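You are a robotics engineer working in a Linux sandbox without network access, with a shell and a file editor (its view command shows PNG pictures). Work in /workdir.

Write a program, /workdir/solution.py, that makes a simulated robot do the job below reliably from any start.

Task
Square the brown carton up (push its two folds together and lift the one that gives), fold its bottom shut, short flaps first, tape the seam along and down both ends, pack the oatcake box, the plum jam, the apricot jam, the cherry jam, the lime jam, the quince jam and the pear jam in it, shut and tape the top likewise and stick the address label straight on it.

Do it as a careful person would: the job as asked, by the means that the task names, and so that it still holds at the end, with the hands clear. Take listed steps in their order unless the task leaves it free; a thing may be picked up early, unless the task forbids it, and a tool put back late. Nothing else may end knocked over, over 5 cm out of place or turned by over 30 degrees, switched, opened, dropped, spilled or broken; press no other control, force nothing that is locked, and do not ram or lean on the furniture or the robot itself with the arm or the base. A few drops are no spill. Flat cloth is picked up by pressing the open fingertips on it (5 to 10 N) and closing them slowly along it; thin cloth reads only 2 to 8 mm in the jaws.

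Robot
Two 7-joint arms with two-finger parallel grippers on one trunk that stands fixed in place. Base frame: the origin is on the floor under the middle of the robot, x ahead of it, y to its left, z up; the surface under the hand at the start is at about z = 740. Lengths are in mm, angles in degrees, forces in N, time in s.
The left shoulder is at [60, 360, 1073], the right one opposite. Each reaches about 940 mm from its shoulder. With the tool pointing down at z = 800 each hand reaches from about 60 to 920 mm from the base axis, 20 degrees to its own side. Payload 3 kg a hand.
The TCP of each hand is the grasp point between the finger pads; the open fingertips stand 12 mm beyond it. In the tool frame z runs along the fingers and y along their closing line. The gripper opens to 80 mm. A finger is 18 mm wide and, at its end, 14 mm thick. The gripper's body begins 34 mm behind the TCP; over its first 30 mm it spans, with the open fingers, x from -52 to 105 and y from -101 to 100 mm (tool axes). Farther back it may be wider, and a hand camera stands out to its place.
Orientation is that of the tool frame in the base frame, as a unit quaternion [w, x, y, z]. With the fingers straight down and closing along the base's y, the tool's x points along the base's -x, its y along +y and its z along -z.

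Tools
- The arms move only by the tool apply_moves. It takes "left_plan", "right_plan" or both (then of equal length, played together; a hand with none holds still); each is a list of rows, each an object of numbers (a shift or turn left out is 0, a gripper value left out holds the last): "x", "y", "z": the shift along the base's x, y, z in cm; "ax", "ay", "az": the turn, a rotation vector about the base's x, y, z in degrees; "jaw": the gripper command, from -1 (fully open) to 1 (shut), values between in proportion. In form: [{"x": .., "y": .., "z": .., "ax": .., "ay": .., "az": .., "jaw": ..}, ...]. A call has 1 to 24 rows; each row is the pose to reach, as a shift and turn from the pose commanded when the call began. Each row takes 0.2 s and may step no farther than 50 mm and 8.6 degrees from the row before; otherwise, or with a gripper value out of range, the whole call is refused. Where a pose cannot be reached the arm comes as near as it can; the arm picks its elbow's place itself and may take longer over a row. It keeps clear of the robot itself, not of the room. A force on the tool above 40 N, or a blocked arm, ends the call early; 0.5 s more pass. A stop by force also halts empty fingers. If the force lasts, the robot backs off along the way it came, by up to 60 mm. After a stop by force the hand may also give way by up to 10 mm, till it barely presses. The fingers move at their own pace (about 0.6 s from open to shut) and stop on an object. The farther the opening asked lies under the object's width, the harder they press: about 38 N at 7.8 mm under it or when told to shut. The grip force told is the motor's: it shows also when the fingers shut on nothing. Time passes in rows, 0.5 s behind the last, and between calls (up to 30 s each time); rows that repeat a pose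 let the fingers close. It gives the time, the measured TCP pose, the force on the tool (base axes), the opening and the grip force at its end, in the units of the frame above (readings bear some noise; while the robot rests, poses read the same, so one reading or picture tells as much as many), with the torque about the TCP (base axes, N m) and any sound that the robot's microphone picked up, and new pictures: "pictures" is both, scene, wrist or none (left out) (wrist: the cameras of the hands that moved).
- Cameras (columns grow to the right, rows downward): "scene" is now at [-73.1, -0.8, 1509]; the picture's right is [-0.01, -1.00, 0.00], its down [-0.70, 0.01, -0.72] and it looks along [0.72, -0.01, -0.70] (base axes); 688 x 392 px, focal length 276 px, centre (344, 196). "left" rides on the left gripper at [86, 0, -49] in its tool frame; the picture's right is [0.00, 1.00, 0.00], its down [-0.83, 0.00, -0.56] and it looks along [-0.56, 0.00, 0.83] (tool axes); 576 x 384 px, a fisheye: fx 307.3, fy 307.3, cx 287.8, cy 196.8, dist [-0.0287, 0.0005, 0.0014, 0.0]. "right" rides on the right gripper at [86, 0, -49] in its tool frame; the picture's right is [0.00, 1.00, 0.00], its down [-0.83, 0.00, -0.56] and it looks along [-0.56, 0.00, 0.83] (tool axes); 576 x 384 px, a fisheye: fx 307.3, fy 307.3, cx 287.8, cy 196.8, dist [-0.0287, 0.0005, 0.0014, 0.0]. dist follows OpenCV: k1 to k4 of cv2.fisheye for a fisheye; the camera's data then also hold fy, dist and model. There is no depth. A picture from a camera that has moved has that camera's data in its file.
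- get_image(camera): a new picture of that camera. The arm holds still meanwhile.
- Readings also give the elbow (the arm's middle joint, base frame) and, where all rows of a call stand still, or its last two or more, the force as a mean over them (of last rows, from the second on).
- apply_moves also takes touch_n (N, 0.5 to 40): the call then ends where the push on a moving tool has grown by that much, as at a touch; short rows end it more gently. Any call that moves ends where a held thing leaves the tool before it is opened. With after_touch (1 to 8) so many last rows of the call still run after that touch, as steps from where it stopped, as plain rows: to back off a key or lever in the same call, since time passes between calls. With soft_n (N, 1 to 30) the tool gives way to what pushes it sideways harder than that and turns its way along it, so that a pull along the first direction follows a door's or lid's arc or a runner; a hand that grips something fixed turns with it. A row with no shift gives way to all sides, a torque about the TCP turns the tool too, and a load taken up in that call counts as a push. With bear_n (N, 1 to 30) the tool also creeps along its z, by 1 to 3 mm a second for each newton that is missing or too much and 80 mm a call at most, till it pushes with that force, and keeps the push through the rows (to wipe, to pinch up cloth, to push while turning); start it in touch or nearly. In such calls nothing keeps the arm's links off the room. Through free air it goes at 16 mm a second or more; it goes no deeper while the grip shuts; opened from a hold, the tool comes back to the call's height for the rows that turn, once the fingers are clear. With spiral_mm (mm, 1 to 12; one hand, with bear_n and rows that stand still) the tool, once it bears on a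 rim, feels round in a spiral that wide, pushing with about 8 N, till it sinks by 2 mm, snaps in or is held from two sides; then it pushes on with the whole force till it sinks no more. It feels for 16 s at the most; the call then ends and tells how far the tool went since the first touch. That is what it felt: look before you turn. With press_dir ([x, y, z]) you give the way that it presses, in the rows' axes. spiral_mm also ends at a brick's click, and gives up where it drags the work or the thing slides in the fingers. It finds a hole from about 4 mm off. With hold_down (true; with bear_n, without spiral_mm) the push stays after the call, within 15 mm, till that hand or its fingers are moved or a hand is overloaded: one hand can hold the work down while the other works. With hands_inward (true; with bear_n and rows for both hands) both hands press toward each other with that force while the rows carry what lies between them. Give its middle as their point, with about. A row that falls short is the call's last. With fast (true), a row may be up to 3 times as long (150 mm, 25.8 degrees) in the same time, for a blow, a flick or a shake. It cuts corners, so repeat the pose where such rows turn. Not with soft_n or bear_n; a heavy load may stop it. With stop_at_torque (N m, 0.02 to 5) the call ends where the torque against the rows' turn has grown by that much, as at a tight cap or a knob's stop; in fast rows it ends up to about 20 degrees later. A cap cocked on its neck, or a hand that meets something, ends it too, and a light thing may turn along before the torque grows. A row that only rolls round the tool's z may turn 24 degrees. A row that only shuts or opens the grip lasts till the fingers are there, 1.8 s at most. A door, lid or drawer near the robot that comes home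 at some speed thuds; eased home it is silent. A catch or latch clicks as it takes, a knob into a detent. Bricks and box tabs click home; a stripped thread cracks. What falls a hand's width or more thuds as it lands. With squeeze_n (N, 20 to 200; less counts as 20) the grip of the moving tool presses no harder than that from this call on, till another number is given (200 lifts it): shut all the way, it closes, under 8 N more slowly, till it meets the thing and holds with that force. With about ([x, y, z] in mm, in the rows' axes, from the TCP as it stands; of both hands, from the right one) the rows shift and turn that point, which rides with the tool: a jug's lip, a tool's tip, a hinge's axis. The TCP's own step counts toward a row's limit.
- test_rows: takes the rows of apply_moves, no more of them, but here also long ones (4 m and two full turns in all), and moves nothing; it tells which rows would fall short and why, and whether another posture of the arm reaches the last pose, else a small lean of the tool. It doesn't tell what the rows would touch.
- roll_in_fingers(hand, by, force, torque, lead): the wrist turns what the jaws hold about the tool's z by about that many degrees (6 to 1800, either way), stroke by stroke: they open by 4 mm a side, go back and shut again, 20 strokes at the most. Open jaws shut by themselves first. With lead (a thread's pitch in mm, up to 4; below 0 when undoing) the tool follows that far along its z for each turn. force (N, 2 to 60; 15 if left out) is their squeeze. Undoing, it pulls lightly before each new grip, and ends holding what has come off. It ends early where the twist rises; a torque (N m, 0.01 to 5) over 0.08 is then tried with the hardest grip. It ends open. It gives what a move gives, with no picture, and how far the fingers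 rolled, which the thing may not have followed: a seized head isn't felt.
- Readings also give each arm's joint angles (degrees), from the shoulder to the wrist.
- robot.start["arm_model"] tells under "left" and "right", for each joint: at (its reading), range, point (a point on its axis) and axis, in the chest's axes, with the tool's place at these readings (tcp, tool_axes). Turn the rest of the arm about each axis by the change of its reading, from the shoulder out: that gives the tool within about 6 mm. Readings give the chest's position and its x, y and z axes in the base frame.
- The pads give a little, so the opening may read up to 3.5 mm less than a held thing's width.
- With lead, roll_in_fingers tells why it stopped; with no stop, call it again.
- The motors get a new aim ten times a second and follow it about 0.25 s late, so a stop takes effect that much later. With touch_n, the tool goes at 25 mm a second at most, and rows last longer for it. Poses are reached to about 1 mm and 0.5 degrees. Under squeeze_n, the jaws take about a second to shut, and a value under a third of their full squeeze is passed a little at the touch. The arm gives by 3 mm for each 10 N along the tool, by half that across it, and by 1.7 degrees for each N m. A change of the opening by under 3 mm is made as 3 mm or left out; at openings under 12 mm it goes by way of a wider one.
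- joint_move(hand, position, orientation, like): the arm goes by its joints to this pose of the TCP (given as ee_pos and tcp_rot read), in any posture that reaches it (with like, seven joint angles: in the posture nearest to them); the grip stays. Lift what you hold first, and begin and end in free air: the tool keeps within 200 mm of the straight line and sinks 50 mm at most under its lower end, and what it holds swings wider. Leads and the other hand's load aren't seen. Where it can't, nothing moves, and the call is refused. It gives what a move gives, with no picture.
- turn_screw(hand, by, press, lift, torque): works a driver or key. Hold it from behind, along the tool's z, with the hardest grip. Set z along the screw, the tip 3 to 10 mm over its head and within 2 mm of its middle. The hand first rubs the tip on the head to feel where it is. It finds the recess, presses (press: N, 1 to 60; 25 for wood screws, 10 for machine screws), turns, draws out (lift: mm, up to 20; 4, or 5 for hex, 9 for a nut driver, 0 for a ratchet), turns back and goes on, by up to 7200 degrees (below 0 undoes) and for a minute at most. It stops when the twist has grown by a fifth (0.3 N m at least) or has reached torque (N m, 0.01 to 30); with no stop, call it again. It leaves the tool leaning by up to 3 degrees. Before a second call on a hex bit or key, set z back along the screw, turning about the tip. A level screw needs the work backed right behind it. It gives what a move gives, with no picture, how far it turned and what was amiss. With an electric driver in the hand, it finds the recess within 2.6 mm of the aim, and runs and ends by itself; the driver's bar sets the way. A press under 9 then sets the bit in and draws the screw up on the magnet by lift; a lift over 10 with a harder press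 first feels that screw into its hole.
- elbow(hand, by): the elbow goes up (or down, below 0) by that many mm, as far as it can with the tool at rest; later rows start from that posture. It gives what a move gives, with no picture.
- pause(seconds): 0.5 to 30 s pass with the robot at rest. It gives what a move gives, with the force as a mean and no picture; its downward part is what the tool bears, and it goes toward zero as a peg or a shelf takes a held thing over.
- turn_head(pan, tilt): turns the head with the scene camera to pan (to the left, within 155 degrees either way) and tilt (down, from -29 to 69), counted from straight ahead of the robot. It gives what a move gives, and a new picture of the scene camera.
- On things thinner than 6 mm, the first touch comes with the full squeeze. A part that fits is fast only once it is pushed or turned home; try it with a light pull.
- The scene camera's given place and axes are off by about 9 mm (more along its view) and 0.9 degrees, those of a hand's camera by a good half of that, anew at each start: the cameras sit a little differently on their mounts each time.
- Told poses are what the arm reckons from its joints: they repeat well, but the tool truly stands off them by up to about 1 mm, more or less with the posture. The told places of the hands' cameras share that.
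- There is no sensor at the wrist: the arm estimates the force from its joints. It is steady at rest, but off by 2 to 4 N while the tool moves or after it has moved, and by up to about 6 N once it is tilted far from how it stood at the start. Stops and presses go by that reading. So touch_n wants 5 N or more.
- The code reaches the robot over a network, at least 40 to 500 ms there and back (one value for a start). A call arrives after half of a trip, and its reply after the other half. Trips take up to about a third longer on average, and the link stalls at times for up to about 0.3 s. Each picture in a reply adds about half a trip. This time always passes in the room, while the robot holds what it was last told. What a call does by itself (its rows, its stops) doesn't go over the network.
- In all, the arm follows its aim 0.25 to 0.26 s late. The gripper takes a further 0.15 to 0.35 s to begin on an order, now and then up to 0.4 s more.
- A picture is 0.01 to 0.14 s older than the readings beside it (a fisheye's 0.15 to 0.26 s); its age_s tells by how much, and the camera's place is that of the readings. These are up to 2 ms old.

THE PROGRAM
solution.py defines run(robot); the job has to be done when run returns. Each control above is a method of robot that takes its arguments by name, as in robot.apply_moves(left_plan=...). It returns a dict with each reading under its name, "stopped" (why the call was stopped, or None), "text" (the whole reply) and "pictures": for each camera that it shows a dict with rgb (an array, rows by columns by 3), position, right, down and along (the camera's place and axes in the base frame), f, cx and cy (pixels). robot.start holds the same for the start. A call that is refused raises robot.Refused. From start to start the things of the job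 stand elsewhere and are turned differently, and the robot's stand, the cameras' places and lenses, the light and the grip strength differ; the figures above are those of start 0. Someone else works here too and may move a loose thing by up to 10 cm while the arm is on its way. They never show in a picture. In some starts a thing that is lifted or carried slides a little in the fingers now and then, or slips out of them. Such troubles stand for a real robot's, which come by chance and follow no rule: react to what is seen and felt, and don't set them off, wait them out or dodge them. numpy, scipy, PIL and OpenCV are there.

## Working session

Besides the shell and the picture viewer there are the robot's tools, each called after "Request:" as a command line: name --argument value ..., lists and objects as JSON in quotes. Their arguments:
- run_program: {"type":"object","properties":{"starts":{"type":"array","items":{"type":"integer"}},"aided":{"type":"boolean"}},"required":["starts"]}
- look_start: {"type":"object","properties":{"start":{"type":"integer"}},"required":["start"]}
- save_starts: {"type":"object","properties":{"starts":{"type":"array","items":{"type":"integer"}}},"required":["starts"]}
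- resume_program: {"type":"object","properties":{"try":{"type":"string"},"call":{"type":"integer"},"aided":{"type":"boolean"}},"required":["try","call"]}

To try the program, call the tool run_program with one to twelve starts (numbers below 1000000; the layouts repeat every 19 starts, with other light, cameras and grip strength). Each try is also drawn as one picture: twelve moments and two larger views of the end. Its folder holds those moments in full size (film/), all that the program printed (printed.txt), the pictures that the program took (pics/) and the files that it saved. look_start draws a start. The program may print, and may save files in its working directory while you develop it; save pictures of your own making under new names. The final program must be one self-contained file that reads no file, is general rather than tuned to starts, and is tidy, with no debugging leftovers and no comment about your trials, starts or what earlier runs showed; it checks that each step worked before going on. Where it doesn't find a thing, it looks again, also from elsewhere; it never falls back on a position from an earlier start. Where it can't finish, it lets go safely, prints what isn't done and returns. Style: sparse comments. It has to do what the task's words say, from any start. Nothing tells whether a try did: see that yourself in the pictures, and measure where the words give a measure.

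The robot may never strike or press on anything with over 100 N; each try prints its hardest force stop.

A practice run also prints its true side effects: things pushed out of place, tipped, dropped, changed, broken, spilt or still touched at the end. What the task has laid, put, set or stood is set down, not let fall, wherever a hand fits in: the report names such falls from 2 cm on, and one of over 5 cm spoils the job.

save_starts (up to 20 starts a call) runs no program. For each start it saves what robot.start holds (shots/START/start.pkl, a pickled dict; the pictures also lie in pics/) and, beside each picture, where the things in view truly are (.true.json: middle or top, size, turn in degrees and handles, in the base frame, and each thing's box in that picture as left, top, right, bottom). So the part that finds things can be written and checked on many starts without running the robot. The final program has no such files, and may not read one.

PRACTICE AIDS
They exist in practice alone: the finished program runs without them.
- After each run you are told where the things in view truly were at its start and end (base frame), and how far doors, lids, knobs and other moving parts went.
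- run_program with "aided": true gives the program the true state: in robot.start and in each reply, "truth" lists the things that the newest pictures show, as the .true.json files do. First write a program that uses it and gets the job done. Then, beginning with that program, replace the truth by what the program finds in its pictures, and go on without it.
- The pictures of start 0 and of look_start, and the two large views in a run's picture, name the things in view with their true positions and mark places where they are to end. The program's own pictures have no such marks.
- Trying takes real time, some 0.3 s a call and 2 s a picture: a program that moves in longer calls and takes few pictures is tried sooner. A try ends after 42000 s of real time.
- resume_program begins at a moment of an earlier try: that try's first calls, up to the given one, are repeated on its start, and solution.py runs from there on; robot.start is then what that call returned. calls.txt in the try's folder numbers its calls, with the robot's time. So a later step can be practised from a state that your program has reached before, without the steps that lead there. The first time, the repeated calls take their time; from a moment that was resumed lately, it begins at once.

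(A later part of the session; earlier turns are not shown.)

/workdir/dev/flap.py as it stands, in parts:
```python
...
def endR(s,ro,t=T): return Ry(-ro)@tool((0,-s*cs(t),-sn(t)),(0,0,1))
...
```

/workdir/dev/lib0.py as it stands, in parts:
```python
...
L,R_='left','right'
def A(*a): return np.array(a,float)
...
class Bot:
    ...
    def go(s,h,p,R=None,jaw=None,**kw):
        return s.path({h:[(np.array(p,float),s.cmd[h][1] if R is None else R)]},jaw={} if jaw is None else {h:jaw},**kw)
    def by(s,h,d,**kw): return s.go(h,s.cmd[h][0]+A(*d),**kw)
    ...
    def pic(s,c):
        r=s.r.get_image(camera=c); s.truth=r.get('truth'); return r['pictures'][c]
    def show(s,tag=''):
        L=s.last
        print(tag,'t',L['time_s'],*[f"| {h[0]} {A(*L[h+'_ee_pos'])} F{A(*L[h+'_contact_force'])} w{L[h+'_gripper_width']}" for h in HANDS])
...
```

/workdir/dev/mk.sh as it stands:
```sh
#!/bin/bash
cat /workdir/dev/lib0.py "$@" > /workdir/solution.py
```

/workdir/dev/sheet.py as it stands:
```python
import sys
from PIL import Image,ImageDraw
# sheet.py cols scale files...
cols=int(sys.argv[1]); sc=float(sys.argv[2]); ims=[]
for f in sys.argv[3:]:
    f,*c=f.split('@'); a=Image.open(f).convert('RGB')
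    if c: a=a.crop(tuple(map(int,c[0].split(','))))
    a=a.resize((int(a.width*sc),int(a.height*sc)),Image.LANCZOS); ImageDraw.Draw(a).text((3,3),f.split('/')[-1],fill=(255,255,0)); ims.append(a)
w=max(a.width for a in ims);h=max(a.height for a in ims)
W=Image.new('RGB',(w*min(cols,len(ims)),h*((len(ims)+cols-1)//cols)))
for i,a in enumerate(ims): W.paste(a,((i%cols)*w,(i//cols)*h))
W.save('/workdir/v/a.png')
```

Request:
resume_program --try "020_start0" --call 116 --aided true

```text
start 0: the program ran to its end; ended at 224 s after 29 calls; force stops 1, the hardest at 41 N; side effects: parcel back bottom is still touched; parcel front bottom is still touched; picture: runs/033_start0/film.png
truly, at the start (base frame, mm): oatcake box middle [719.0, 250.0, 770.0], turned 57.0 degrees; brown carton inside top [675.0, 70.0, 828.0], turned -90.0 degrees; plum jam middle [765.0, 368.0, 772.0], turned 77.0 degrees; apricot jam middle [563.0, 234.0, 772.0], turned 22.0 degrees; cherry jam middle [625.0, 432.0, 772.0], turned -41.0 degrees; lime jam middle [599.0, -341.0, 772.0], turned 100.0 degrees; quince jam middle [593.0, -466.0, 772.0], turned -20.0 degrees; pear jam middle [690.0, -287.0, 772.0], turned -75.0 degrees; address label middle [845.0, 295.0, 815.0], turned -90.0 degrees; brown carton back bottom flap middle [626.0, -100.0, 752.0], turned to 0.0 degrees (shut 90.0, open 0.0); brown carton back wall middle [720.0, -100.0, 752.0], turned to 178.0 degrees (shut 90.0, open 0.0); brown carton back top flap middle [814.0, -100.0, 752.0], turned to 0.0 degrees (shut 90.0, open 0.0); blue tape gun middle [834.0, -371.0, 769.0], turned 10.0 degrees; brown carton left bottom flap middle [630.0, 105.0, 749.0], turned to 0.0 degrees (shut 90.0,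 open 0.0); brown carton left wall middle [720.0, 105.0, 749.0], turned to 2.0 degrees (shut 90.0, open 0.0); brown carton front bottom flap middle [626.0, 70.0, 742.0], turned to 0.0 degrees (shut 90.0, open 0.0)
truly, at the end (base frame, mm): brown carton middle [649.0, -38.0, 876.0], turned -80.0 degrees; oatcake box middle [730.0, 480.0, 770.0], turned 90.0 degrees; brown carton inside top [735.0, -23.0, 919.0], turned -80.0 degrees; plum jam middle [765.0, 368.0, 772.0], turned 77.0 degrees; apricot jam middle [570.0, 350.0, 772.0], turned -69.0 degrees; cherry jam middle [625.0, 432.0, 772.0], turned -41.0 degrees; lime jam middle [599.0, -341.0, 772.0], turned 100.0 degrees; quince jam middle [593.0, -466.0, 772.0], turned -20.0 degrees; pear jam middle [660.0, -519.0, 772.0], turned 15.0 degrees; address label middle [845.0, 295.0, 815.0], turned -90.0 degrees; brown carton front bottom flap middle [655.0, -37.0, 970.0], turned to 6.3 degrees (shut 90.0, open 0.0); brown carton left bottom flap middle [720.0, 51.0, 922.0], turned to 89.7 degrees (shut 90.0, open 0.0); brown carton left wall middle [714.0, 93.0, 875.0], turned to 87.7 degrees (shut 90.0, open 0.0); brown carton back bottom flap middle [779.0, -22.0, 925.0], turned to 90.0 degrees (shut 90.0, open 0.0); brown carton right bottom flap middle [751.0, -104.0, 922.0], turned to 89.7 degrees (shut 90.0, open 0.0); brown carton left top flap middle [712.0, 92.0, 785.0], turned to 1.3 degrees (shut 90.0, open 0.0)
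truly, parts that move: brown carton back bottom flap turns from 90 (shut) to 0 (open) degrees: 0 at the start, 0 to 90.3 on the way, 90 at the end; brown carton back wall turns from 90 (shut) to 0 (open) degrees: 178 at the start, 90.1 to 178 on the way, 91.8 at the end; brown carton back top flap turns from 90 (shut) to 0 (open) degrees: 0 at the start, 0 to 0 on the way, 0 at the end; brown carton left bottom flap turns from 90 (shut) to 0 (open) degrees: 0 at the start, 0 to 95.3 on the way, 89.7 at the end; brown carton left wall turns from 90 (shut) to 0 (open) degrees: 2 at the start, 2 to 89.9 on the way, 87.7 at the end; brown carton front bottom flap turns from 90 (shut) to 0 (open) degrees: 0 at the start, 0 to 6.3 on the way, 6.3 at the end; brown carton right bottom flap turns from 90 (shut) to 0 (open) degrees: -0.1 at the start, -0.1 to 95.9 on the way, 89.7 at the end; brown carton right wall turns from 90 (shut) to 0 (open) degrees: 89.9 at the start, 88.2 to 89.9 on the way, 88.2 at the end
97 t 182.6 | l [733.   72.5 958. ] F[ 4.8 -3.6 12.7] w79.0 | r [ 733.  -127.   957.9] F[ 1.1  4.  12.5] w79.0
   T: C [585, -26, 876] y-90 t90 kbf=0.1 kw=91.2 lbf=95.3 lw=88.8 rbf=95.9 rw=88.8
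60 t 189.4 | l [713.3  73.6 947.7] F[ 3.3 -2.5 14.8] w33.0 | r [ 713.5 -128.1  948.1] F[ 1.9  3.2 15.2] w33.3
   T: C [584, -25, 876] y-90 t90 kbf=55.3 kw=91.3 lbf=94.9 lw=88.7 rbf=95.2 rw=88.7
lifted t 191.2 | l [712.5  73.4 954.9] F[ 2.8 -0.5 -2.5] w33.3 | r [ 713.7 -128.2  948.4] F[ 1.2  2.6 16.1] w34.2
   T: C [584, -26, 876] y-90 t90 kbf=53.3 kw=91.5 lbf=86.5 lw=88.5 rbf=95.2 rw=88.5
stepped t 198.3 | l [671.7  75.2 957.2] F[ 2.8  1.4 13.7] w65.9 | r [ 714.3 -128.1  947.8] F[ 3.3  3.2 15.2] w33.3
   T: C [584, -26, 876] y-89 t90 kbf=54.8 kw=91.8 lbf=95.0 lw=88.2 rbf=95.4 rw=88.2
lifted t 200.1 | l [672.2  75.2 957.3] F[ 3.6  1.5 14.4] w66.2 | r [ 713.8 -128.2  954.9] F[ 1.5  0.4 -2.3] w33.6
right off t 202.9 | l [672.3  75.2 957.4] F[ 4.5  1.3 13.8] w66.2 | r [ 713.2 -193.5 1039.8] F[ 0.7  0.2 -1.4] w33.6
   T: C [584, -26, 876] y-89 t90 fbf=0.0 kbf=54.3 kw=91.8 lbf=95.1 lw=88.3 rbf=88.8
flat t 206.6 | l [686.6  74.6 939. ] F[ 2.6  1.  17.6] w66.6 | r [ 713.5 -193.5 1040.3] F[ 1.1  0.8 -1.6] w33.6
   T: C [586, -26, 876] y-89 t90 fbf=0.0 kbf=90.3 kw=91.8 lbf=91.0 lw=88.2 rbf=90.0
narrow t 212.3 | l [706.8  74.9 940.8] F[ 3.5  0.  18.5] w26.9 | r [ 713.6 -193.3 1040.2] F[ 0.8  0.  -0.9] w33.6
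   T: C [587, -26, 876] y-89 t90 fbf=0.0 kbf=90.3 kw=91.8 lbf=90.0 lw=88.2 rbf=90.0
  note: stopped in row 20 (right hand): the force on the tool passed its limit at 41 N (the readings are from after the stop); the commanded pose is now the measured one
STOP t 223.9 | l [707.2  75.6 939.1] F[3.3 0.1 0.5] w26.9 | r [640.8 -41.7 975.8] F[-3.4 -3.8  8.4] w9.6
   T: C [649, -38, 876] y-80 t91 fbf=6.0 kbf=90.0 lbf=89.7 ltf=1.3 lw=87.7 rbf=89.7
```

```bash
cd /workdir; ls runs/033_start0/film runs/033_start0/pics | tr '\n' ' '; tail -9 runs/033_start0/calls.txt; python3 dev/sheet.py 2 2 runs/033_start0/film/09*.png@170,40,490,280 runs/033_start0/film/11*.png@170,40,490,280
```

```text
runs/033_start0/film: 00_172s.png 01_172s.png 02_183s.png 03_183s.png 04_190s.png 05_194s.png 06_203s.png 07_207s.png 08_212s.png 09_213s.png 10_224s.png 11_224s.png  runs/033_start0/pics: 151_scene.json 151_scene.png 156_scene.json 156_scene.png 159_scene.json 159_scene.png 162_scene.json 162_scene.png 166_scene.json 166_scene.png 170_scene.json 170_scene.png 172_scene.json 172_scene.png 175_scene.json 175_scene.png 176_scene.json 176_scene.png 181_scene.json 181_scene.png 137 210.4 s apply_moves
138 212.3 s apply_moves
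139 212.5 s get_image
140 212.8 s get_image
141 216.3 s apply_moves
142 217.8 s apply_moves
143 218.9 s apply_moves
144 223.9 s apply_moves
145 224.1 s get_imageTraceback (most recent call last):
  File "/workdir/dev/sheet.py", line 6, in <module>
    f,*c=f.split('@'); a=Image.open(f).convert('RGB')
                         ~~~~~~~~~~^^^
    fp = builtins.open(filename, "rb")
FileNotFoundError: [Errno 2] No such file or directory: 'runs/033_start0/film/09*.png'
```

View /workdir/v/a.png

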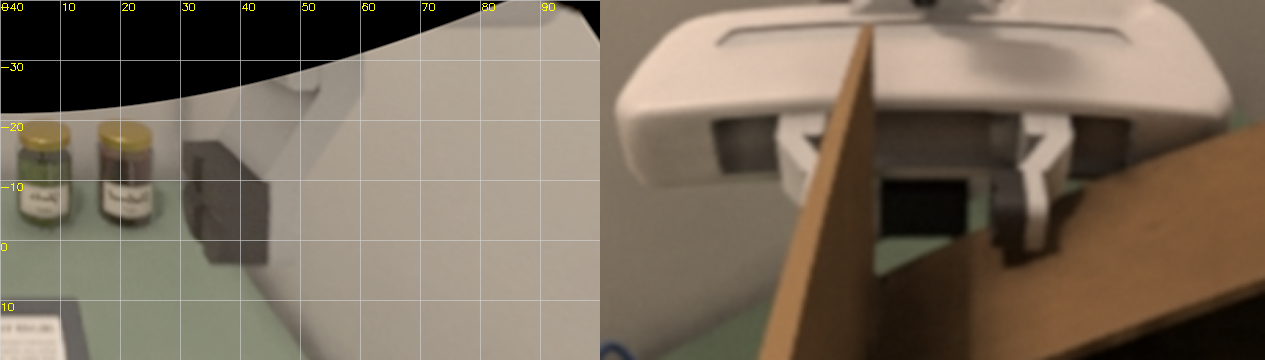

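```bash
cd /workdir; sed -i "s/f,\*c=f.split('@');/f,*c=f.split('@'); f=sorted(__import__('glob').glob(f))[-1];/" dev/sheet.py; python3 dev/sheet.py 2 2 'runs/033_start0/film/09*.png@170,40,490,280' 'runs/033_start0/film/11*.png@170,40,490,280'
```

```text
(no output)
```

View /workdir/v/a.png

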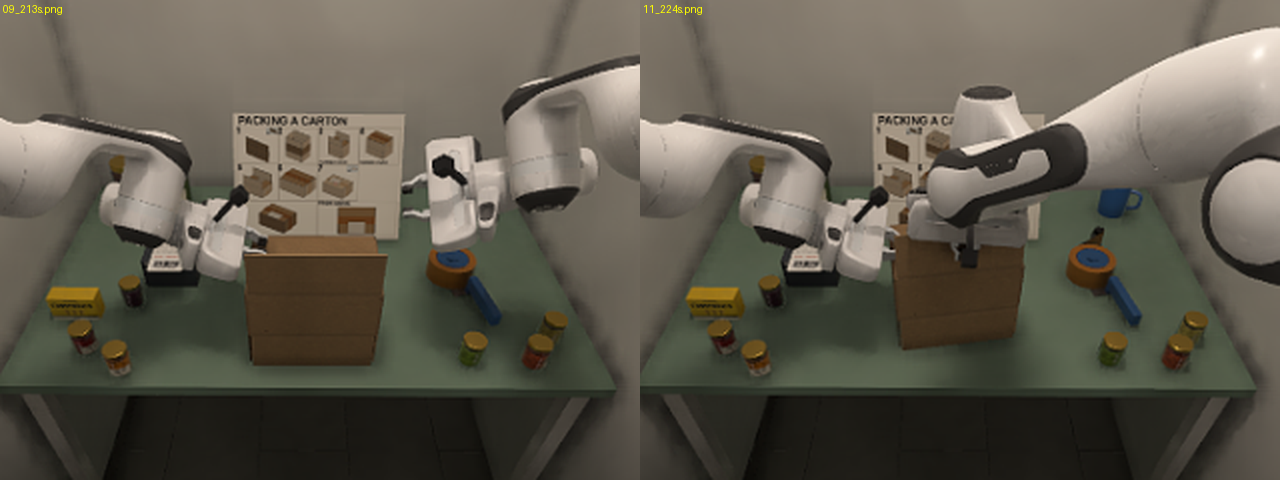

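```bash
cd /workdir; cat > dev/e1.py <<'E'
def run(robot):
    b=Bot(robot); b.last=robot.apply_moves(right_plan=[{}]*2); b.show()
    for k in range(9):
        b.by(R_,(8 if k<2 else 4,0,0),step=2,hold=3); b.show(k); b.pic('scene')
        print([(t['name'][13:16],t.get('centre'),t.get('now')) for t in b.truth if t['name'][13:] in('front bottom flap','left bottom flap','right wall','left wall','front wall')])
E
dev/mk.sh dev/flap.py dev/e1.py
```

```text
(no output)
```

Request:
resume_program --try "033_start0" --call 143 --aided true

```text
start 0: the program ran to its end; ended at 238 s after 19 calls; force stops 0; side effects: parcel back bottom is still touched; parcel front bottom is still touched; picture: runs/034_start0/film.png
truly, at the start (base frame, mm): oatcake box middle [719.0, 250.0, 770.0], turned 57.0 degrees; brown carton inside top [675.0, 70.0, 828.0], turned -90.0 degrees; plum jam middle [765.0, 368.0, 772.0], turned 77.0 degrees; apricot jam middle [563.0, 234.0, 772.0], turned 22.0 degrees; cherry jam middle [625.0, 432.0, 772.0], turned -41.0 degrees; lime jam middle [599.0, -341.0, 772.0], turned 100.0 degrees; quince jam middle [593.0, -466.0, 772.0], turned -20.0 degrees; pear jam middle [690.0, -287.0, 772.0], turned -75.0 degrees; address label middle [845.0, 295.0, 815.0], turned -90.0 degrees; brown carton back bottom flap middle [626.0, -100.0, 752.0], turned to 0.0 degrees (shut 90.0, open 0.0); brown carton back wall middle [720.0, -100.0, 752.0], turned to 178.0 degrees (shut 90.0, open 0.0); brown carton back top flap middle [814.0, -100.0, 752.0], turned to 0.0 degrees (shut 90.0, open 0.0); blue tape gun middle [834.0, -371.0, 769.0], turned 10.0 degrees; brown carton left bottom flap middle [630.0, 105.0, 749.0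], turned to 0.0 degrees (shut 90.0, open 0.0); brown carton left wall middle [720.0, 105.0, 749.0], turned to 2.0 degrees (shut 90.0, open 0.0); brown carton front bottom flap middle [626.0, 70.0, 742.0], turned to 0.0 degrees (shut 90.0, open 0.0)
truly, at the end (base frame, mm): brown carton middle [602.0, -26.0, 876.0], turned -89.0 degrees; oatcake box middle [730.0, 480.0, 770.0], turned 90.0 degrees; brown carton inside top [689.0, -25.0, 920.0], turned -89.0 degrees; plum jam middle [765.0, 368.0, 772.0], turned 77.0 degrees; apricot jam middle [570.0, 350.0, 772.0], turned -69.0 degrees; cherry jam middle [625.0, 432.0, 772.0], turned -41.0 degrees; lime jam middle [599.0, -341.0, 772.0], turned 100.0 degrees; quince jam middle [593.0, -466.0, 772.0], turned -20.0 degrees; pear jam middle [660.0, -519.0, 772.0], turned 15.0 degrees; address label middle [845.0, 295.0, 815.0], turned -90.0 degrees; brown carton left bottom flap middle [687.0, 51.0, 922.0], turned to 90.0 degrees (shut 90.0, open 0.0); brown carton front bottom flap middle [606.0, -26.0, 970.0], turned to 5.0 degrees (shut 90.0, open 0.0); brown carton left wall middle [687.0, 94.0, 876.0], turned to 88.2 degrees (shut 90.0, open 0.0); brown carton back bottom flap middle [733.0, -29.0, 926.0], turned to 90.3 degrees (shut 90.0, open 0.0); brown carton back wall middle [776.0, -29.0, 875.0], turned to 91.8 degrees (shut 90.0, open 0.0); brown carton right bottom flap middle [692.0, -106.0, 922.0], turned to 90.0 degrees (shut 90.0, open 0.0)
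truly, parts that move: brown carton back bottom flap turns from 90 (shut) to 0 (open) degrees: 0 at the start, 0 to 90.3 on the way, 90.3 at the end; brown carton back wall turns from 90 (shut) to 0 (open) degrees: 178 at the start, 90.1 to 178 on the way, 91.8 at the end; brown carton back top flap turns from 90 (shut) to 0 (open) degrees: 0 at the start, 0 to 0 on the way, 0 at the end; brown carton left bottom flap turns from 90 (shut) to 0 (open) degrees: 0 at the start, 0 to 95.3 on the way, 90 at the end; brown carton left wall turns from 90 (shut) to 0 (open) degrees: 2 at the start, 2 to 89.9 on the way, 88.2 at the end; brown carton front bottom flap turns from 90 (shut) to 0 (open) degrees: 0 at the start, 0 to 5 on the way, 5 at the end; brown carton right bottom flap turns from 90 (shut) to 0 (open) degrees: -0.1 at the start, -0.1 to 95.9 on the way, 90 at the end; brown carton right wall turns from 90 (shut) to 0 (open) degrees: 89.9 at the start, 88.2 to 89.9 on the way, 88.2 at the end
 t 220.0 | l [706.7  75.  940.8] F[ 3.1  0.2 18.6] w26.9 | r [ 555.   -45.3 1011.6] F[-0.3 -0.9  0.1] w0.0
0 t 222.1 | l [706.7  75.  940.8] F[ 3.2  0.2 18.6] w26.9 | r [ 563.5  -45.3 1011.1] F[-0.3 -0.4  0.9] w0.0
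[('lef', [672.0, 51.0, 923.0], 90.0), ('fro', [587.0, -26.0, 970.0], 0.0), ('lef', [673.0, 95.0, 876.0], 88.2)]
1 t 224.4 | l [706.7  75.  940.8] F[ 3.2  0.1 18.6] w26.9 | r [ 571.2  -45.4 1011.1] F[-0.3 -0.7 -0.2] w0.0
[('lef', [672.0, 51.0, 923.0], 90.0), ('fro', [587.0, -26.0, 970.0], 0.0), ('lef', [673.0, 95.0, 876.0], 88.2)]
2 t 226.3 | l [706.7  75.  940.8] F[ 3.2  0.2 18.7] w26.9 | r [ 575.7  -45.7 1011. ] F[-1.4 -1.   0. ] w0.0
[('lef', [672.0, 51.0, 923.0], 90.0), ('fro', [587.0, -26.0, 970.0], 0.0), ('lef', [673.0, 95.0, 876.0], 88.2)]
3 t 228.3 | l [706.7  75.  940.8] F[ 3.2  0.2 18.6] w26.9 | r [ 579.2  -45.5 1011.5] F[-2.2 -1.7 -0.9] w0.0
[('lef', [672.0, 51.0, 923.0], 90.0), ('fro', [589.0, -25.0, 970.0], 1.6), ('lef', [673.0, 95.0, 876.0], 88.2)]
4 t 230.2 | l [706.7  75.  940.7] F[ 3.1  0.2 18.4] w26.9 | r [ 583.3  -45.3 1011.2] F[-1.6 -1.5 -1.2] w0.0
[('lef', [674.0, 51.0, 923.0], 90.0), ('fro', [592.0, -25.0, 970.0], 3.1), ('lef', [675.0, 95.0, 876.0], 88.2)]
5 t 232.2 | l [706.7  75.  940.6] F[ 3.1  0.2 18.1] w26.9 | r [ 587.2  -45.4 1011.2] F[-1.1 -1.  -1. ] w0.0
[('lef', [677.0, 51.0, 923.0], 90.0), ('fro', [595.0, -25.0, 970.0], 4.1), ('lef', [678.0, 95.0, 876.0], 88.2)]
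6 t 234.1 | l [706.6  75.  940.4] F[ 3.1  0.3 17.7] w26.9 | r [ 591.   -45.2 1011.1] F[-3.1 -1.1 -0.2] w0.0
[('lef', [680.0, 51.0, 923.0], 90.0), ('fro', [599.0, -26.0, 970.0], 4.6), ('lef', [681.0, 95.0, 876.0], 88.2)]
7 t 236.1 | l [706.5  75.1 940.3] F[ 3.2  0.2 17.2] w26.9 | r [ 595.3  -45.2 1011.7] F[-0.9 -0.2  1. ] w0.0
[('lef', [684.0, 51.0, 923.0], 90.0), ('fro', [603.0, -26.0, 970.0], 4.7), ('lef', [685.0, 94.0, 876.0], 88.2)]
8 t 238.1 | l [706.5  75.1 940. ] F[ 3.2  0.3 16.5] w26.9 | r [ 598.7  -45.  1011.7] F[-2.5 -1.   0.5] w0.0
[('lef', [687.0, 51.0, 922.0], 90.0), ('fro', [606.0, -26.0, 970.0], 5.0), ('lef', [687.0, 94.0, 876.0], 88.2)]
```

```bash
cd /workdir; cat > dev/e1.py <<'E'
def rep(b,k):
    b.show(k); b.pic('scene')
    print('     ',[(t['name'][13:16],t.get('centre',t.get('top')),t.get('now',t.get('yaw'))) for t in b.truth if t['name'][13:] in('inside','left wall','')])
def run(robot):
    b=Bot(robot); R=endR(-1,0,10)
    b.go(R_,A(673,-200,900),R,jaw=1); b.go(R_,A(673,-165,900)); rep(b,'near')
    for k in range(4):
        b.by(R_,(0,3,0),step=1.5,hold=3); rep(b,k)
    b.by(R_,(0,-40,0)); rep(b,'back')
    for d in ((6,0,0),(-12,0,0),(0,-6,0),(0,12,0)):
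        b.by(L,d,step=2,hold=3); rep(b,d)
E
dev/mk.sh dev/flap.py dev/e1.py
```

```text
(no output)
```

Request:
resume_program --try "033_start0" --call 140 --aided true

```text
start 0: the program ran to its end; ended at 235 s after 21 calls; force stops 0; side effects: parcel back bottom is still touched; picture: runs/035_start0/film.png
truly, at the start (base frame, mm): oatcake box middle [719.0, 250.0, 770.0], turned 57.0 degrees; brown carton inside top [675.0, 70.0, 828.0], turned -90.0 degrees; plum jam middle [765.0, 368.0, 772.0], turned 77.0 degrees; apricot jam middle [563.0, 234.0, 772.0], turned 22.0 degrees; cherry jam middle [625.0, 432.0, 772.0], turned -41.0 degrees; lime jam middle [599.0, -341.0, 772.0], turned 100.0 degrees; quince jam middle [593.0, -466.0, 772.0], turned -20.0 degrees; pear jam middle [690.0, -287.0, 772.0], turned -75.0 degrees; address label middle [845.0, 295.0, 815.0], turned -90.0 degrees; brown carton back bottom flap middle [626.0, -100.0, 752.0], turned to 0.0 degrees (shut 90.0, open 0.0); brown carton back wall middle [720.0, -100.0, 752.0], turned to 178.0 degrees (shut 90.0, open 0.0); brown carton back top flap middle [814.0, -100.0, 752.0], turned to 0.0 degrees (shut 90.0, open 0.0); blue tape gun middle [834.0, -371.0, 769.0], turned 10.0 degrees; brown carton left bottom flap middle [630.0, 105.0, 749.0], turned to 0.0 degrees (shut 90.0, open 0.0); brown carton left wall middle [720.0, 105.0, 749.0], turned to 2.0 degrees (shut 90.0, open 0.0); brown carton front bottom flap middle [626.0, 70.0, 742.0], turned to 0.0 degrees (shut 90.0, open 0.0)
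truly, at the end (base frame, mm): brown carton middle [589.0, -19.0, 876.0], turned -90.0 degrees; oatcake box middle [730.0, 480.0, 770.0], turned 90.0 degrees; brown carton inside top [676.0, -19.0, 921.0], turned -90.0 degrees; plum jam middle [765.0, 368.0, 772.0], turned 77.0 degrees; apricot jam middle [570.0, 350.0, 772.0], turned -69.0 degrees; cherry jam middle [625.0, 432.0, 772.0], turned -41.0 degrees; lime jam middle [599.0, -341.0, 772.0], turned 100.0 degrees; quince jam middle [593.0, -466.0, 772.0], turned -20.0 degrees; pear jam middle [660.0, -519.0, 772.0], turned 15.0 degrees; address label middle [845.0, 295.0, 815.0], turned -90.0 degrees; brown carton left bottom flap middle [676.0, 57.0, 923.0], turned to 90.0 degrees (shut 90.0, open 0.0); brown carton right wall middle [675.0, -144.0, 876.0], turned to 88.0 degrees (shut 90.0, open 0.0); brown carton left wall middle [677.0, 100.0, 876.0], turned to 88.0 degrees (shut 90.0, open 0.0); brown carton right bottom flap middle [677.0, -101.0, 923.0], turned to 90.0 degrees (shut 90.0, open 0.0); brown carton back bottom flap middle [720.0, -25.0, 927.0], turned to 90.3 degrees (shut 90.0, open 0.0); brown carton right top flap middle [675.0, -144.0, 786.0], turned to -0.1 degrees (shut 90.0, open 0.0)
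truly, parts that move: brown carton back bottom flap turns from 90 (shut) to 0 (open) degrees: 0 at the start, 0 to 90.3 on the way, 90.3 at the end; brown carton back wall turns from 90 (shut) to 0 (open) degrees: 178 at the start, 90.1 to 178 on the way, 91.8 at the end; brown carton back top flap turns from 90 (shut) to 0 (open) degrees: 0 at the start, 0 to 0 on the way, 0 at the end; brown carton left bottom flap turns from 90 (shut) to 0 (open) degrees: 0 at the start, 0 to 95.3 on the way, 90 at the end; brown carton left wall turns from 90 (shut) to 0 (open) degrees: 2 at the start, 2 to 89.9 on the way, 88 at the end; brown carton front bottom flap turns from 90 (shut) to 0 (open) degrees: 0 at the start, 0 to 0 on the way, 0 at the end; brown carton right bottom flap turns from 90 (shut) to 0 (open) degrees: -0.1 at the start, -0.1 to 95.9 on the way, 90 at the end; brown carton right wall turns from 90 (shut) to 0 (open) degrees: 89.9 at the start, 88 to 89.9 on the way, 88 at the end
'', [589.0, -19.0, 876.0], -90.0), ('', [730.0, 480.0, 770.0], 90.0), ('ins', [676.0, -19.0, 921.0], -90.0), ('', [765.0, 368.0, 772.0], 77.0), ('', [570.0, 350.0, 772.0], -69.0), ('', [625.0, 432.0, 772.0], -41.0), ('', [599.0, -341.0, 772.0], 100.0), ('', [593.0, -466.0, 772.0], -20.0), ('', [660.0, -519.0, 772.0], 15.0), ('', [845.0, 295.0, 815.0], -90.0), ('lef', [677.0, 100.0, 876.0], 88.0)]
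(6, 0, 0) t 227.0 | l [712.7  74.8 940.6] F[ 3.3 -0.4 17.9] w26.9 | r [ 672.8 -192.8  899.8] F[ 1.1 -0.2 -1.2] w0.0
      [('', [589.0, -19.0, 876.0], -90.0), ('', [730.0, 480.0, 770.0], 90.0), ('ins', [676.0, -19.0, 921.0], -90.0), ('', [765.0, 368.0, 772.0], 77.0), ('', [570.0, 350.0, 772.0], -69.0), ('', [625.0, 432.0, 772.0], -41.0), ('', [599.0, -341.0, 772.0], 100.0), ('', [593.0, -466.0, 772.0], -20.0), ('', [660.0, -519.0, 772.0], 15.0), ('', [845.0, 295.0, 815.0], -90.0), ('lef', [677.0, 100.0, 876.0], 88.0)]
(-12, 0, 0) t 229.9 | l [700.9  74.6 940.5] F[ 3.6  0.1 19.3] w26.9 | r [ 672.8 -192.9  899.8] F[ 1.  -0.3 -1.8] w0.0
      [('', [589.0, -19.0, 876.0], -90.0), ('', [730.0, 480.0, 770.0], 90.0), ('ins', [676.0, -19.0, 921.0], -90.0), ('', [765.0, 368.0, 772.0], 77.0), ('', [570.0, 350.0, 772.0], -69.0), ('', [625.0, 432.0, 772.0], -41.0), ('', [599.0, -341.0, 772.0], 100.0), ('', [593.0, -466.0, 772.0], -20.0), ('', [660.0, -519.0, 772.0], 15.0), ('', [845.0, 295.0, 815.0], -90.0), ('lef', [677.0, 100.0, 876.0], 88.0)]
(0, -6, 0) t 232.1 | l [701.3  68.8 940.7] F[ 3.1  0.5 20. ] w26.9 | r [ 672.8 -192.9  899.8] F[ 0.8 -0.3 -1.7] w0.0
      [('', [589.0, -19.0, 876.0], -90.0), ('', [730.0, 480.0, 770.0], 90.0), ('ins', [676.0, -19.0, 921.0], -90.0), ('', [765.0, 368.0, 772.0], 77.0), ('', [570.0, 350.0, 772.0], -69.0), ('', [625.0, 432.0, 772.0], -41.0), ('', [599.0, -341.0, 772.0], 100.0), ('', [593.0, -466.0, 772.0], -20.0), ('', [660.0, -519.0, 772.0], 15.0), ('', [845.0, 295.0, 815.0], -90.0), ('lef', [677.0, 100.0, 876.0], 88.0)]
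(0, 12, 0) t 234.8 | l [700.7  80.3 940.6] F[ 2.3  0.4 19.6] w26.9 | r [ 672.8 -192.8  899.8] F[ 0.8 -0.2 -1.9] w0.0
      [('', [589.0, -19.0, 876.0], -90.0), ('', [730.0, 480.0, 770.0], 90.0), ('ins', [676.0, -19.0, 921.0], -90.0), ('', [765.0, 368.0, 772.0], 77.0), ('', [570.0, 350.0, 772.0], -69.0), ('', [625.0, 432.0, 772.0], -41.0), ('', [599.0, -341.0, 772.0], 100.0), ('', [593.0, -466.0, 772.0], -20.0), ('', [660.0, -519.0, 772.0], 15.0), ('', [845.0, 295.0, 815.0], -90.0), ('lef', [677.0, 100.0, 876.0], 88.0)]
```

```bash
cd /workdir; ls; ls dev runs | head -80; cat dev/lib0.py
```

```text
dev
pics
runs
shots
solution.py
start0
v
dev:
cam.py
e1.py
flap.py
kin.py
last.sh
lib0.py
mk.sh
sheet.py
turn.py

runs:
002_start0
003_start0
004_start0
005_start0
006_start0
007_start0
008_start0
009_start0
010_start0
011_start0
012_start0
013_start0
014_start0
015_start0
016_start0
017_start0
018_start0
019_start0
020_start0
021_start0
022_start0
023_start0
024_start0
025_start0
026_start0
027_start0
028_start0
029_start0
030_start0
031_start0
032_start0
033_start0
034_start0
035_start0
import numpy as np, cv2, time, json, os, sys
from scipy.spatial.transform import Rotation as Rot
np.set_printoptions(precision=1,suppress=True,linewidth=200)
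HANDS=('left','right')
L,R_='left','right'
def A(*a): return np.array(a,float)
def norm(v): return float(np.linalg.norm(v))
def unit(v): v=np.asarray(v,float); return v/np.linalg.norm(v)
def rot(axis,deg):
    x,y,z=unit(axis); a=np.radians(deg); K=np.array([[0,-z,y],[z,0,-x],[-y,x,0]])
    return np.eye(3)+np.sin(a)*K+(1-np.cos(a))*K@K
def Rx(d): return rot((1,0,0),d)
def Ry(d): return rot((0,1,0),d)
def Rz(d): return rot((0,0,1),d)
def cs(d): return np.cos(np.radians(d))
def sn(d): return np.sin(np.radians(d))
DOWN=np.diag([-1.,1,-1])
def q2R(q): return Rot.from_quat([q[1],q[2],q[3],q[0]]).as_matrix()
def R2q(R): x,y,z,w=Rot.from_matrix(R).as_quat(); return [float(w),float(x),float(y),float(z)]
def rv(R): return np.degrees(Rot.from_matrix(R).as_rotvec())
def tool(z,x):
    z=unit(z); x=np.asarray(x,float); x=unit(x-z*(x@z)); return np.c_[x,np.cross(z,x),z]
class Arm:
    def __init__(s,m,chest):
        s.at=A(*m['at']); s.lo,s.hi=np.array(m['range']).T; s.pt=np.array(m['point'])+chest
        s.ax=np.array([unit(a) for a in m['axis']]); s.tcp=A(*m['tcp'])+chest; s.R=Rot.from_matrix(np.array(m['tool_axes']).T).as_matrix()
    def fk(s,q):
        R=np.eye(3); t=np.zeros(3); P=[];X=[]
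        for i in range(7):
            P.append(R@s.pt[i]+t); X.append(R@s.ax[i]); Q=rot(s.ax[i],q[i]-s.at[i])
            t=t+R@(s.pt[i]-Q@s.pt[i]); R=R@Q
        return R@s.tcp+t,R@s.R,np.array(P),np.array(X)
    def ik(s,p,R,q0,it=60,pull=0.03,margin=2):
        q=np.array(q0,float); mid=(s.lo+s.hi)/2; half=(s.hi-s.lo)/2
        for k in range(it):
            a,B,P,X=s.fk(q); e=np.r_[p-a,np.radians(rv(R@B.T))*300]
            if norm(e)<.3 and k>it/3: break
            J=np.r_[np.cross(X,a-P).T,X.T*300]*np.pi/180
            u=(q-mid)/half; g=-u**7*half*pull*(k<it*.6)
            free=np.ones(7)
            for _ in range(2):
                Jf=J*free; Ji=Jf.T@np.linalg.inv(Jf@Jf.T+.05*np.eye(6)); d=Ji@e+(g-Ji@(Jf@g))*free
                bad=((q+d>s.hi-margin)&(q>=s.hi-margin-1e-6))|((q+d<s.lo+margin)&(q<=s.lo+margin+1e-6))
                if not bad.any(): break
                free[bad]=0
            d*=min(1,15/max(1e-9,abs(d).max())); q=np.clip(q+d,s.lo+margin,s.hi-margin)
        a,B,_,_=s.fk(q)
        return q,norm(np.r_[p-a,np.radians(rv(R@B.T))*300])
    def slack(s,q): return float(np.minimum(q-s.lo,s.hi-q).min())
class Bot:
    def __init__(s,robot):
        s.r=robot; s.strict=True; s.last=robot.start; s.cmd={}; s.sync()
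        if 'arm_model' in robot.start: s.arm={h:Arm(robot.start['arm_model'][h],A(*robot.start['chest position'])) for h in HANDS}
    def meas(s,h): return np.array(s.last[h+'_ee_pos']),q2R(s.last[h+'_tcp_rot'])
    def q(s,h): return A(*s.last[h+'_joint angles'])
    def sync(s,hs=HANDS):
        for h in hs: s.cmd[h]=s.meas(h)
    def force(s,h): return np.array(s.last[h+'_contact_force'])
    def width(s,h): return s.last[h+'_gripper_width']
    def notes(s):
        return ' / '.join(l for l in s.last['text'].split('\n') if not l.startswith(('time_s','left_','right_','chest','head','truth','stops so far')) and 'joints allow' not in l)[:400]
    def path(s,paths,step=40,astep=7,jaw={},hold=0,**kw):
        cur={h:s.cmd[h] for h in paths}; rows={h:[] for h in paths}
        for i in range(len(next(iter(paths.values())))):
            n=1
            for h in paths:
                p,R=paths[h][i][:2]
                n=max(n,int(np.ceil(norm(p-cur[h][0])/step)),int(np.ceil(norm(rv(R@cur[h][1].T))/astep)))
            for h in paths:
                p,R=paths[h][i][:2]; p0,R0=cur[h]; w=rv(R@R0.T)
                for k in range(1,n+1):
                    rows[h].append((p0+(p-p0)*k/n,Rot.from_rotvec(np.radians(w)*k/n).as_matrix()@R0))
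                cur[h]=(np.array(p,float),R)
        for h in paths: rows[h]+=[rows[h][-1]]*hold
        N=len(next(iter(rows.values()))); i=0
        while i<N:
            m=min(N-i,20); args={}
            for h in paths:
                p0,R0=s.cmd[h]; Ls=[]
                for p,R in rows[h][i:i+m]:
                    d=(p-p0)/10; w=rv(R@R0.T)
                    row=dict(x=d[0],y=d[1],z=d[2],ax=w[0],ay=w[1],az=w[2])
                    if h in jaw: row['jaw']=jaw[h]
                    Ls.append({k:float(v) for k,v in row.items()})
                args[h+'_plan']=Ls
            k2=dict(kw)
            if i+m<N: k2.pop('pictures',None)
            s.last=s.r.apply_moves(**args,**k2)
            nt=s.notes()
            if nt.strip(' /') and not nt.endswith('as far along as the tool got'): print('  note:',nt)
            if s.last['stopped']:
                s.sync(paths)
                if 'touch_n' not in kw and s.strict: s.show('STOP'); s.tr(); raise SystemExit
                return False
            for h in paths:
                s.cmd[h]=rows[h][i+m-1]
                e=s.meas(h)[0]-s.cmd[h][0]; a=norm(rv(s.meas(h)[1]@s.cmd[h][1].T))
                if 'bear_n' in kw or 'soft_n' in kw: s.sync([h])
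                elif norm(e)>4+.7*norm(s.force(h)) or a>2+2*norm(s.last[h+'_wrist_torque']): print('  off',h,e,round(a,1),s.q(h)); s.sync([h])
            i+=m
        return True
    def go(s,h,p,R=None,jaw=None,**kw):
        return s.path({h:[(np.array(p,float),s.cmd[h][1] if R is None else R)]},jaw={} if jaw is None else {h:jaw},**kw)
    def by(s,h,d,**kw): return s.go(h,s.cmd[h][0]+A(*d),**kw)
    def go2(s,pl,Rl,pr,Rr,**kw):
        return s.path({'left':[(np.array(pl,float),Rl)],'right':[(np.array(pr,float),Rr)]},**kw)
    def jm(s,h,p,R,like=None):
        s.last=s.r.joint_move(hand=h,position=[float(v) for v in p],orientation=R2q(R),**({} if like is None else {'like':[float(v) for v in like]})); s.sync([h])
    def jaw(s,h,j,n=1,**kw):
        s.last=s.r.apply_moves(**{k+'_plan':[{'jaw':j}]*n for k in ([h] if isinstance(h,str) else h)},**kw)
    def pic(s,c):
        r=s.r.get_image(camera=c); s.truth=r.get('truth'); return r['pictures'][c]
    def show(s,tag=''):
        L=s.last
        print(tag,'t',L['time_s'],*[f"| {h[0]} {A(*L[h+'_ee_pos'])} F{A(*L[h+'_contact_force'])} w{L[h+'_gripper_width']}" for h in HANDS])
    def tr(s,*keys,cam='scene'):
        s.pic(cam); out=[]
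        for t in s.truth or []:
            n=t['name'].replace('brown carton','C')
            if any(k in n for k in keys) or not keys and n[0]=='C':
                if 'now' in t: out.append(''.join(w[0] if w!='back' else 'k' for w in n.split()[1:])+f"={t['now']:.1f}")
                elif 'centre' in t: out.append(f"{n} {[int(v) for v in t['centre']]} y{t['yaw']:.0f} t{t['tilt']}")
        print('   T:',' '.join(sorted(out)))
CAM=A(86,0,-49); CAMR=np.array([[0,1,0],[-.8275,0,-.5614],[-.5614,0,.8275]]).T
def campose(pos,target,down):
    z=unit(A(*target)-A(*pos)); d=A(*down); d=unit(d-z*(d@z)); r=np.cross(d,z)
    R=np.c_[r,d,z]@CAMR.T
    R=Rot.from_matrix(R).as_matrix()
    return A(*pos)-R@CAM,R
```

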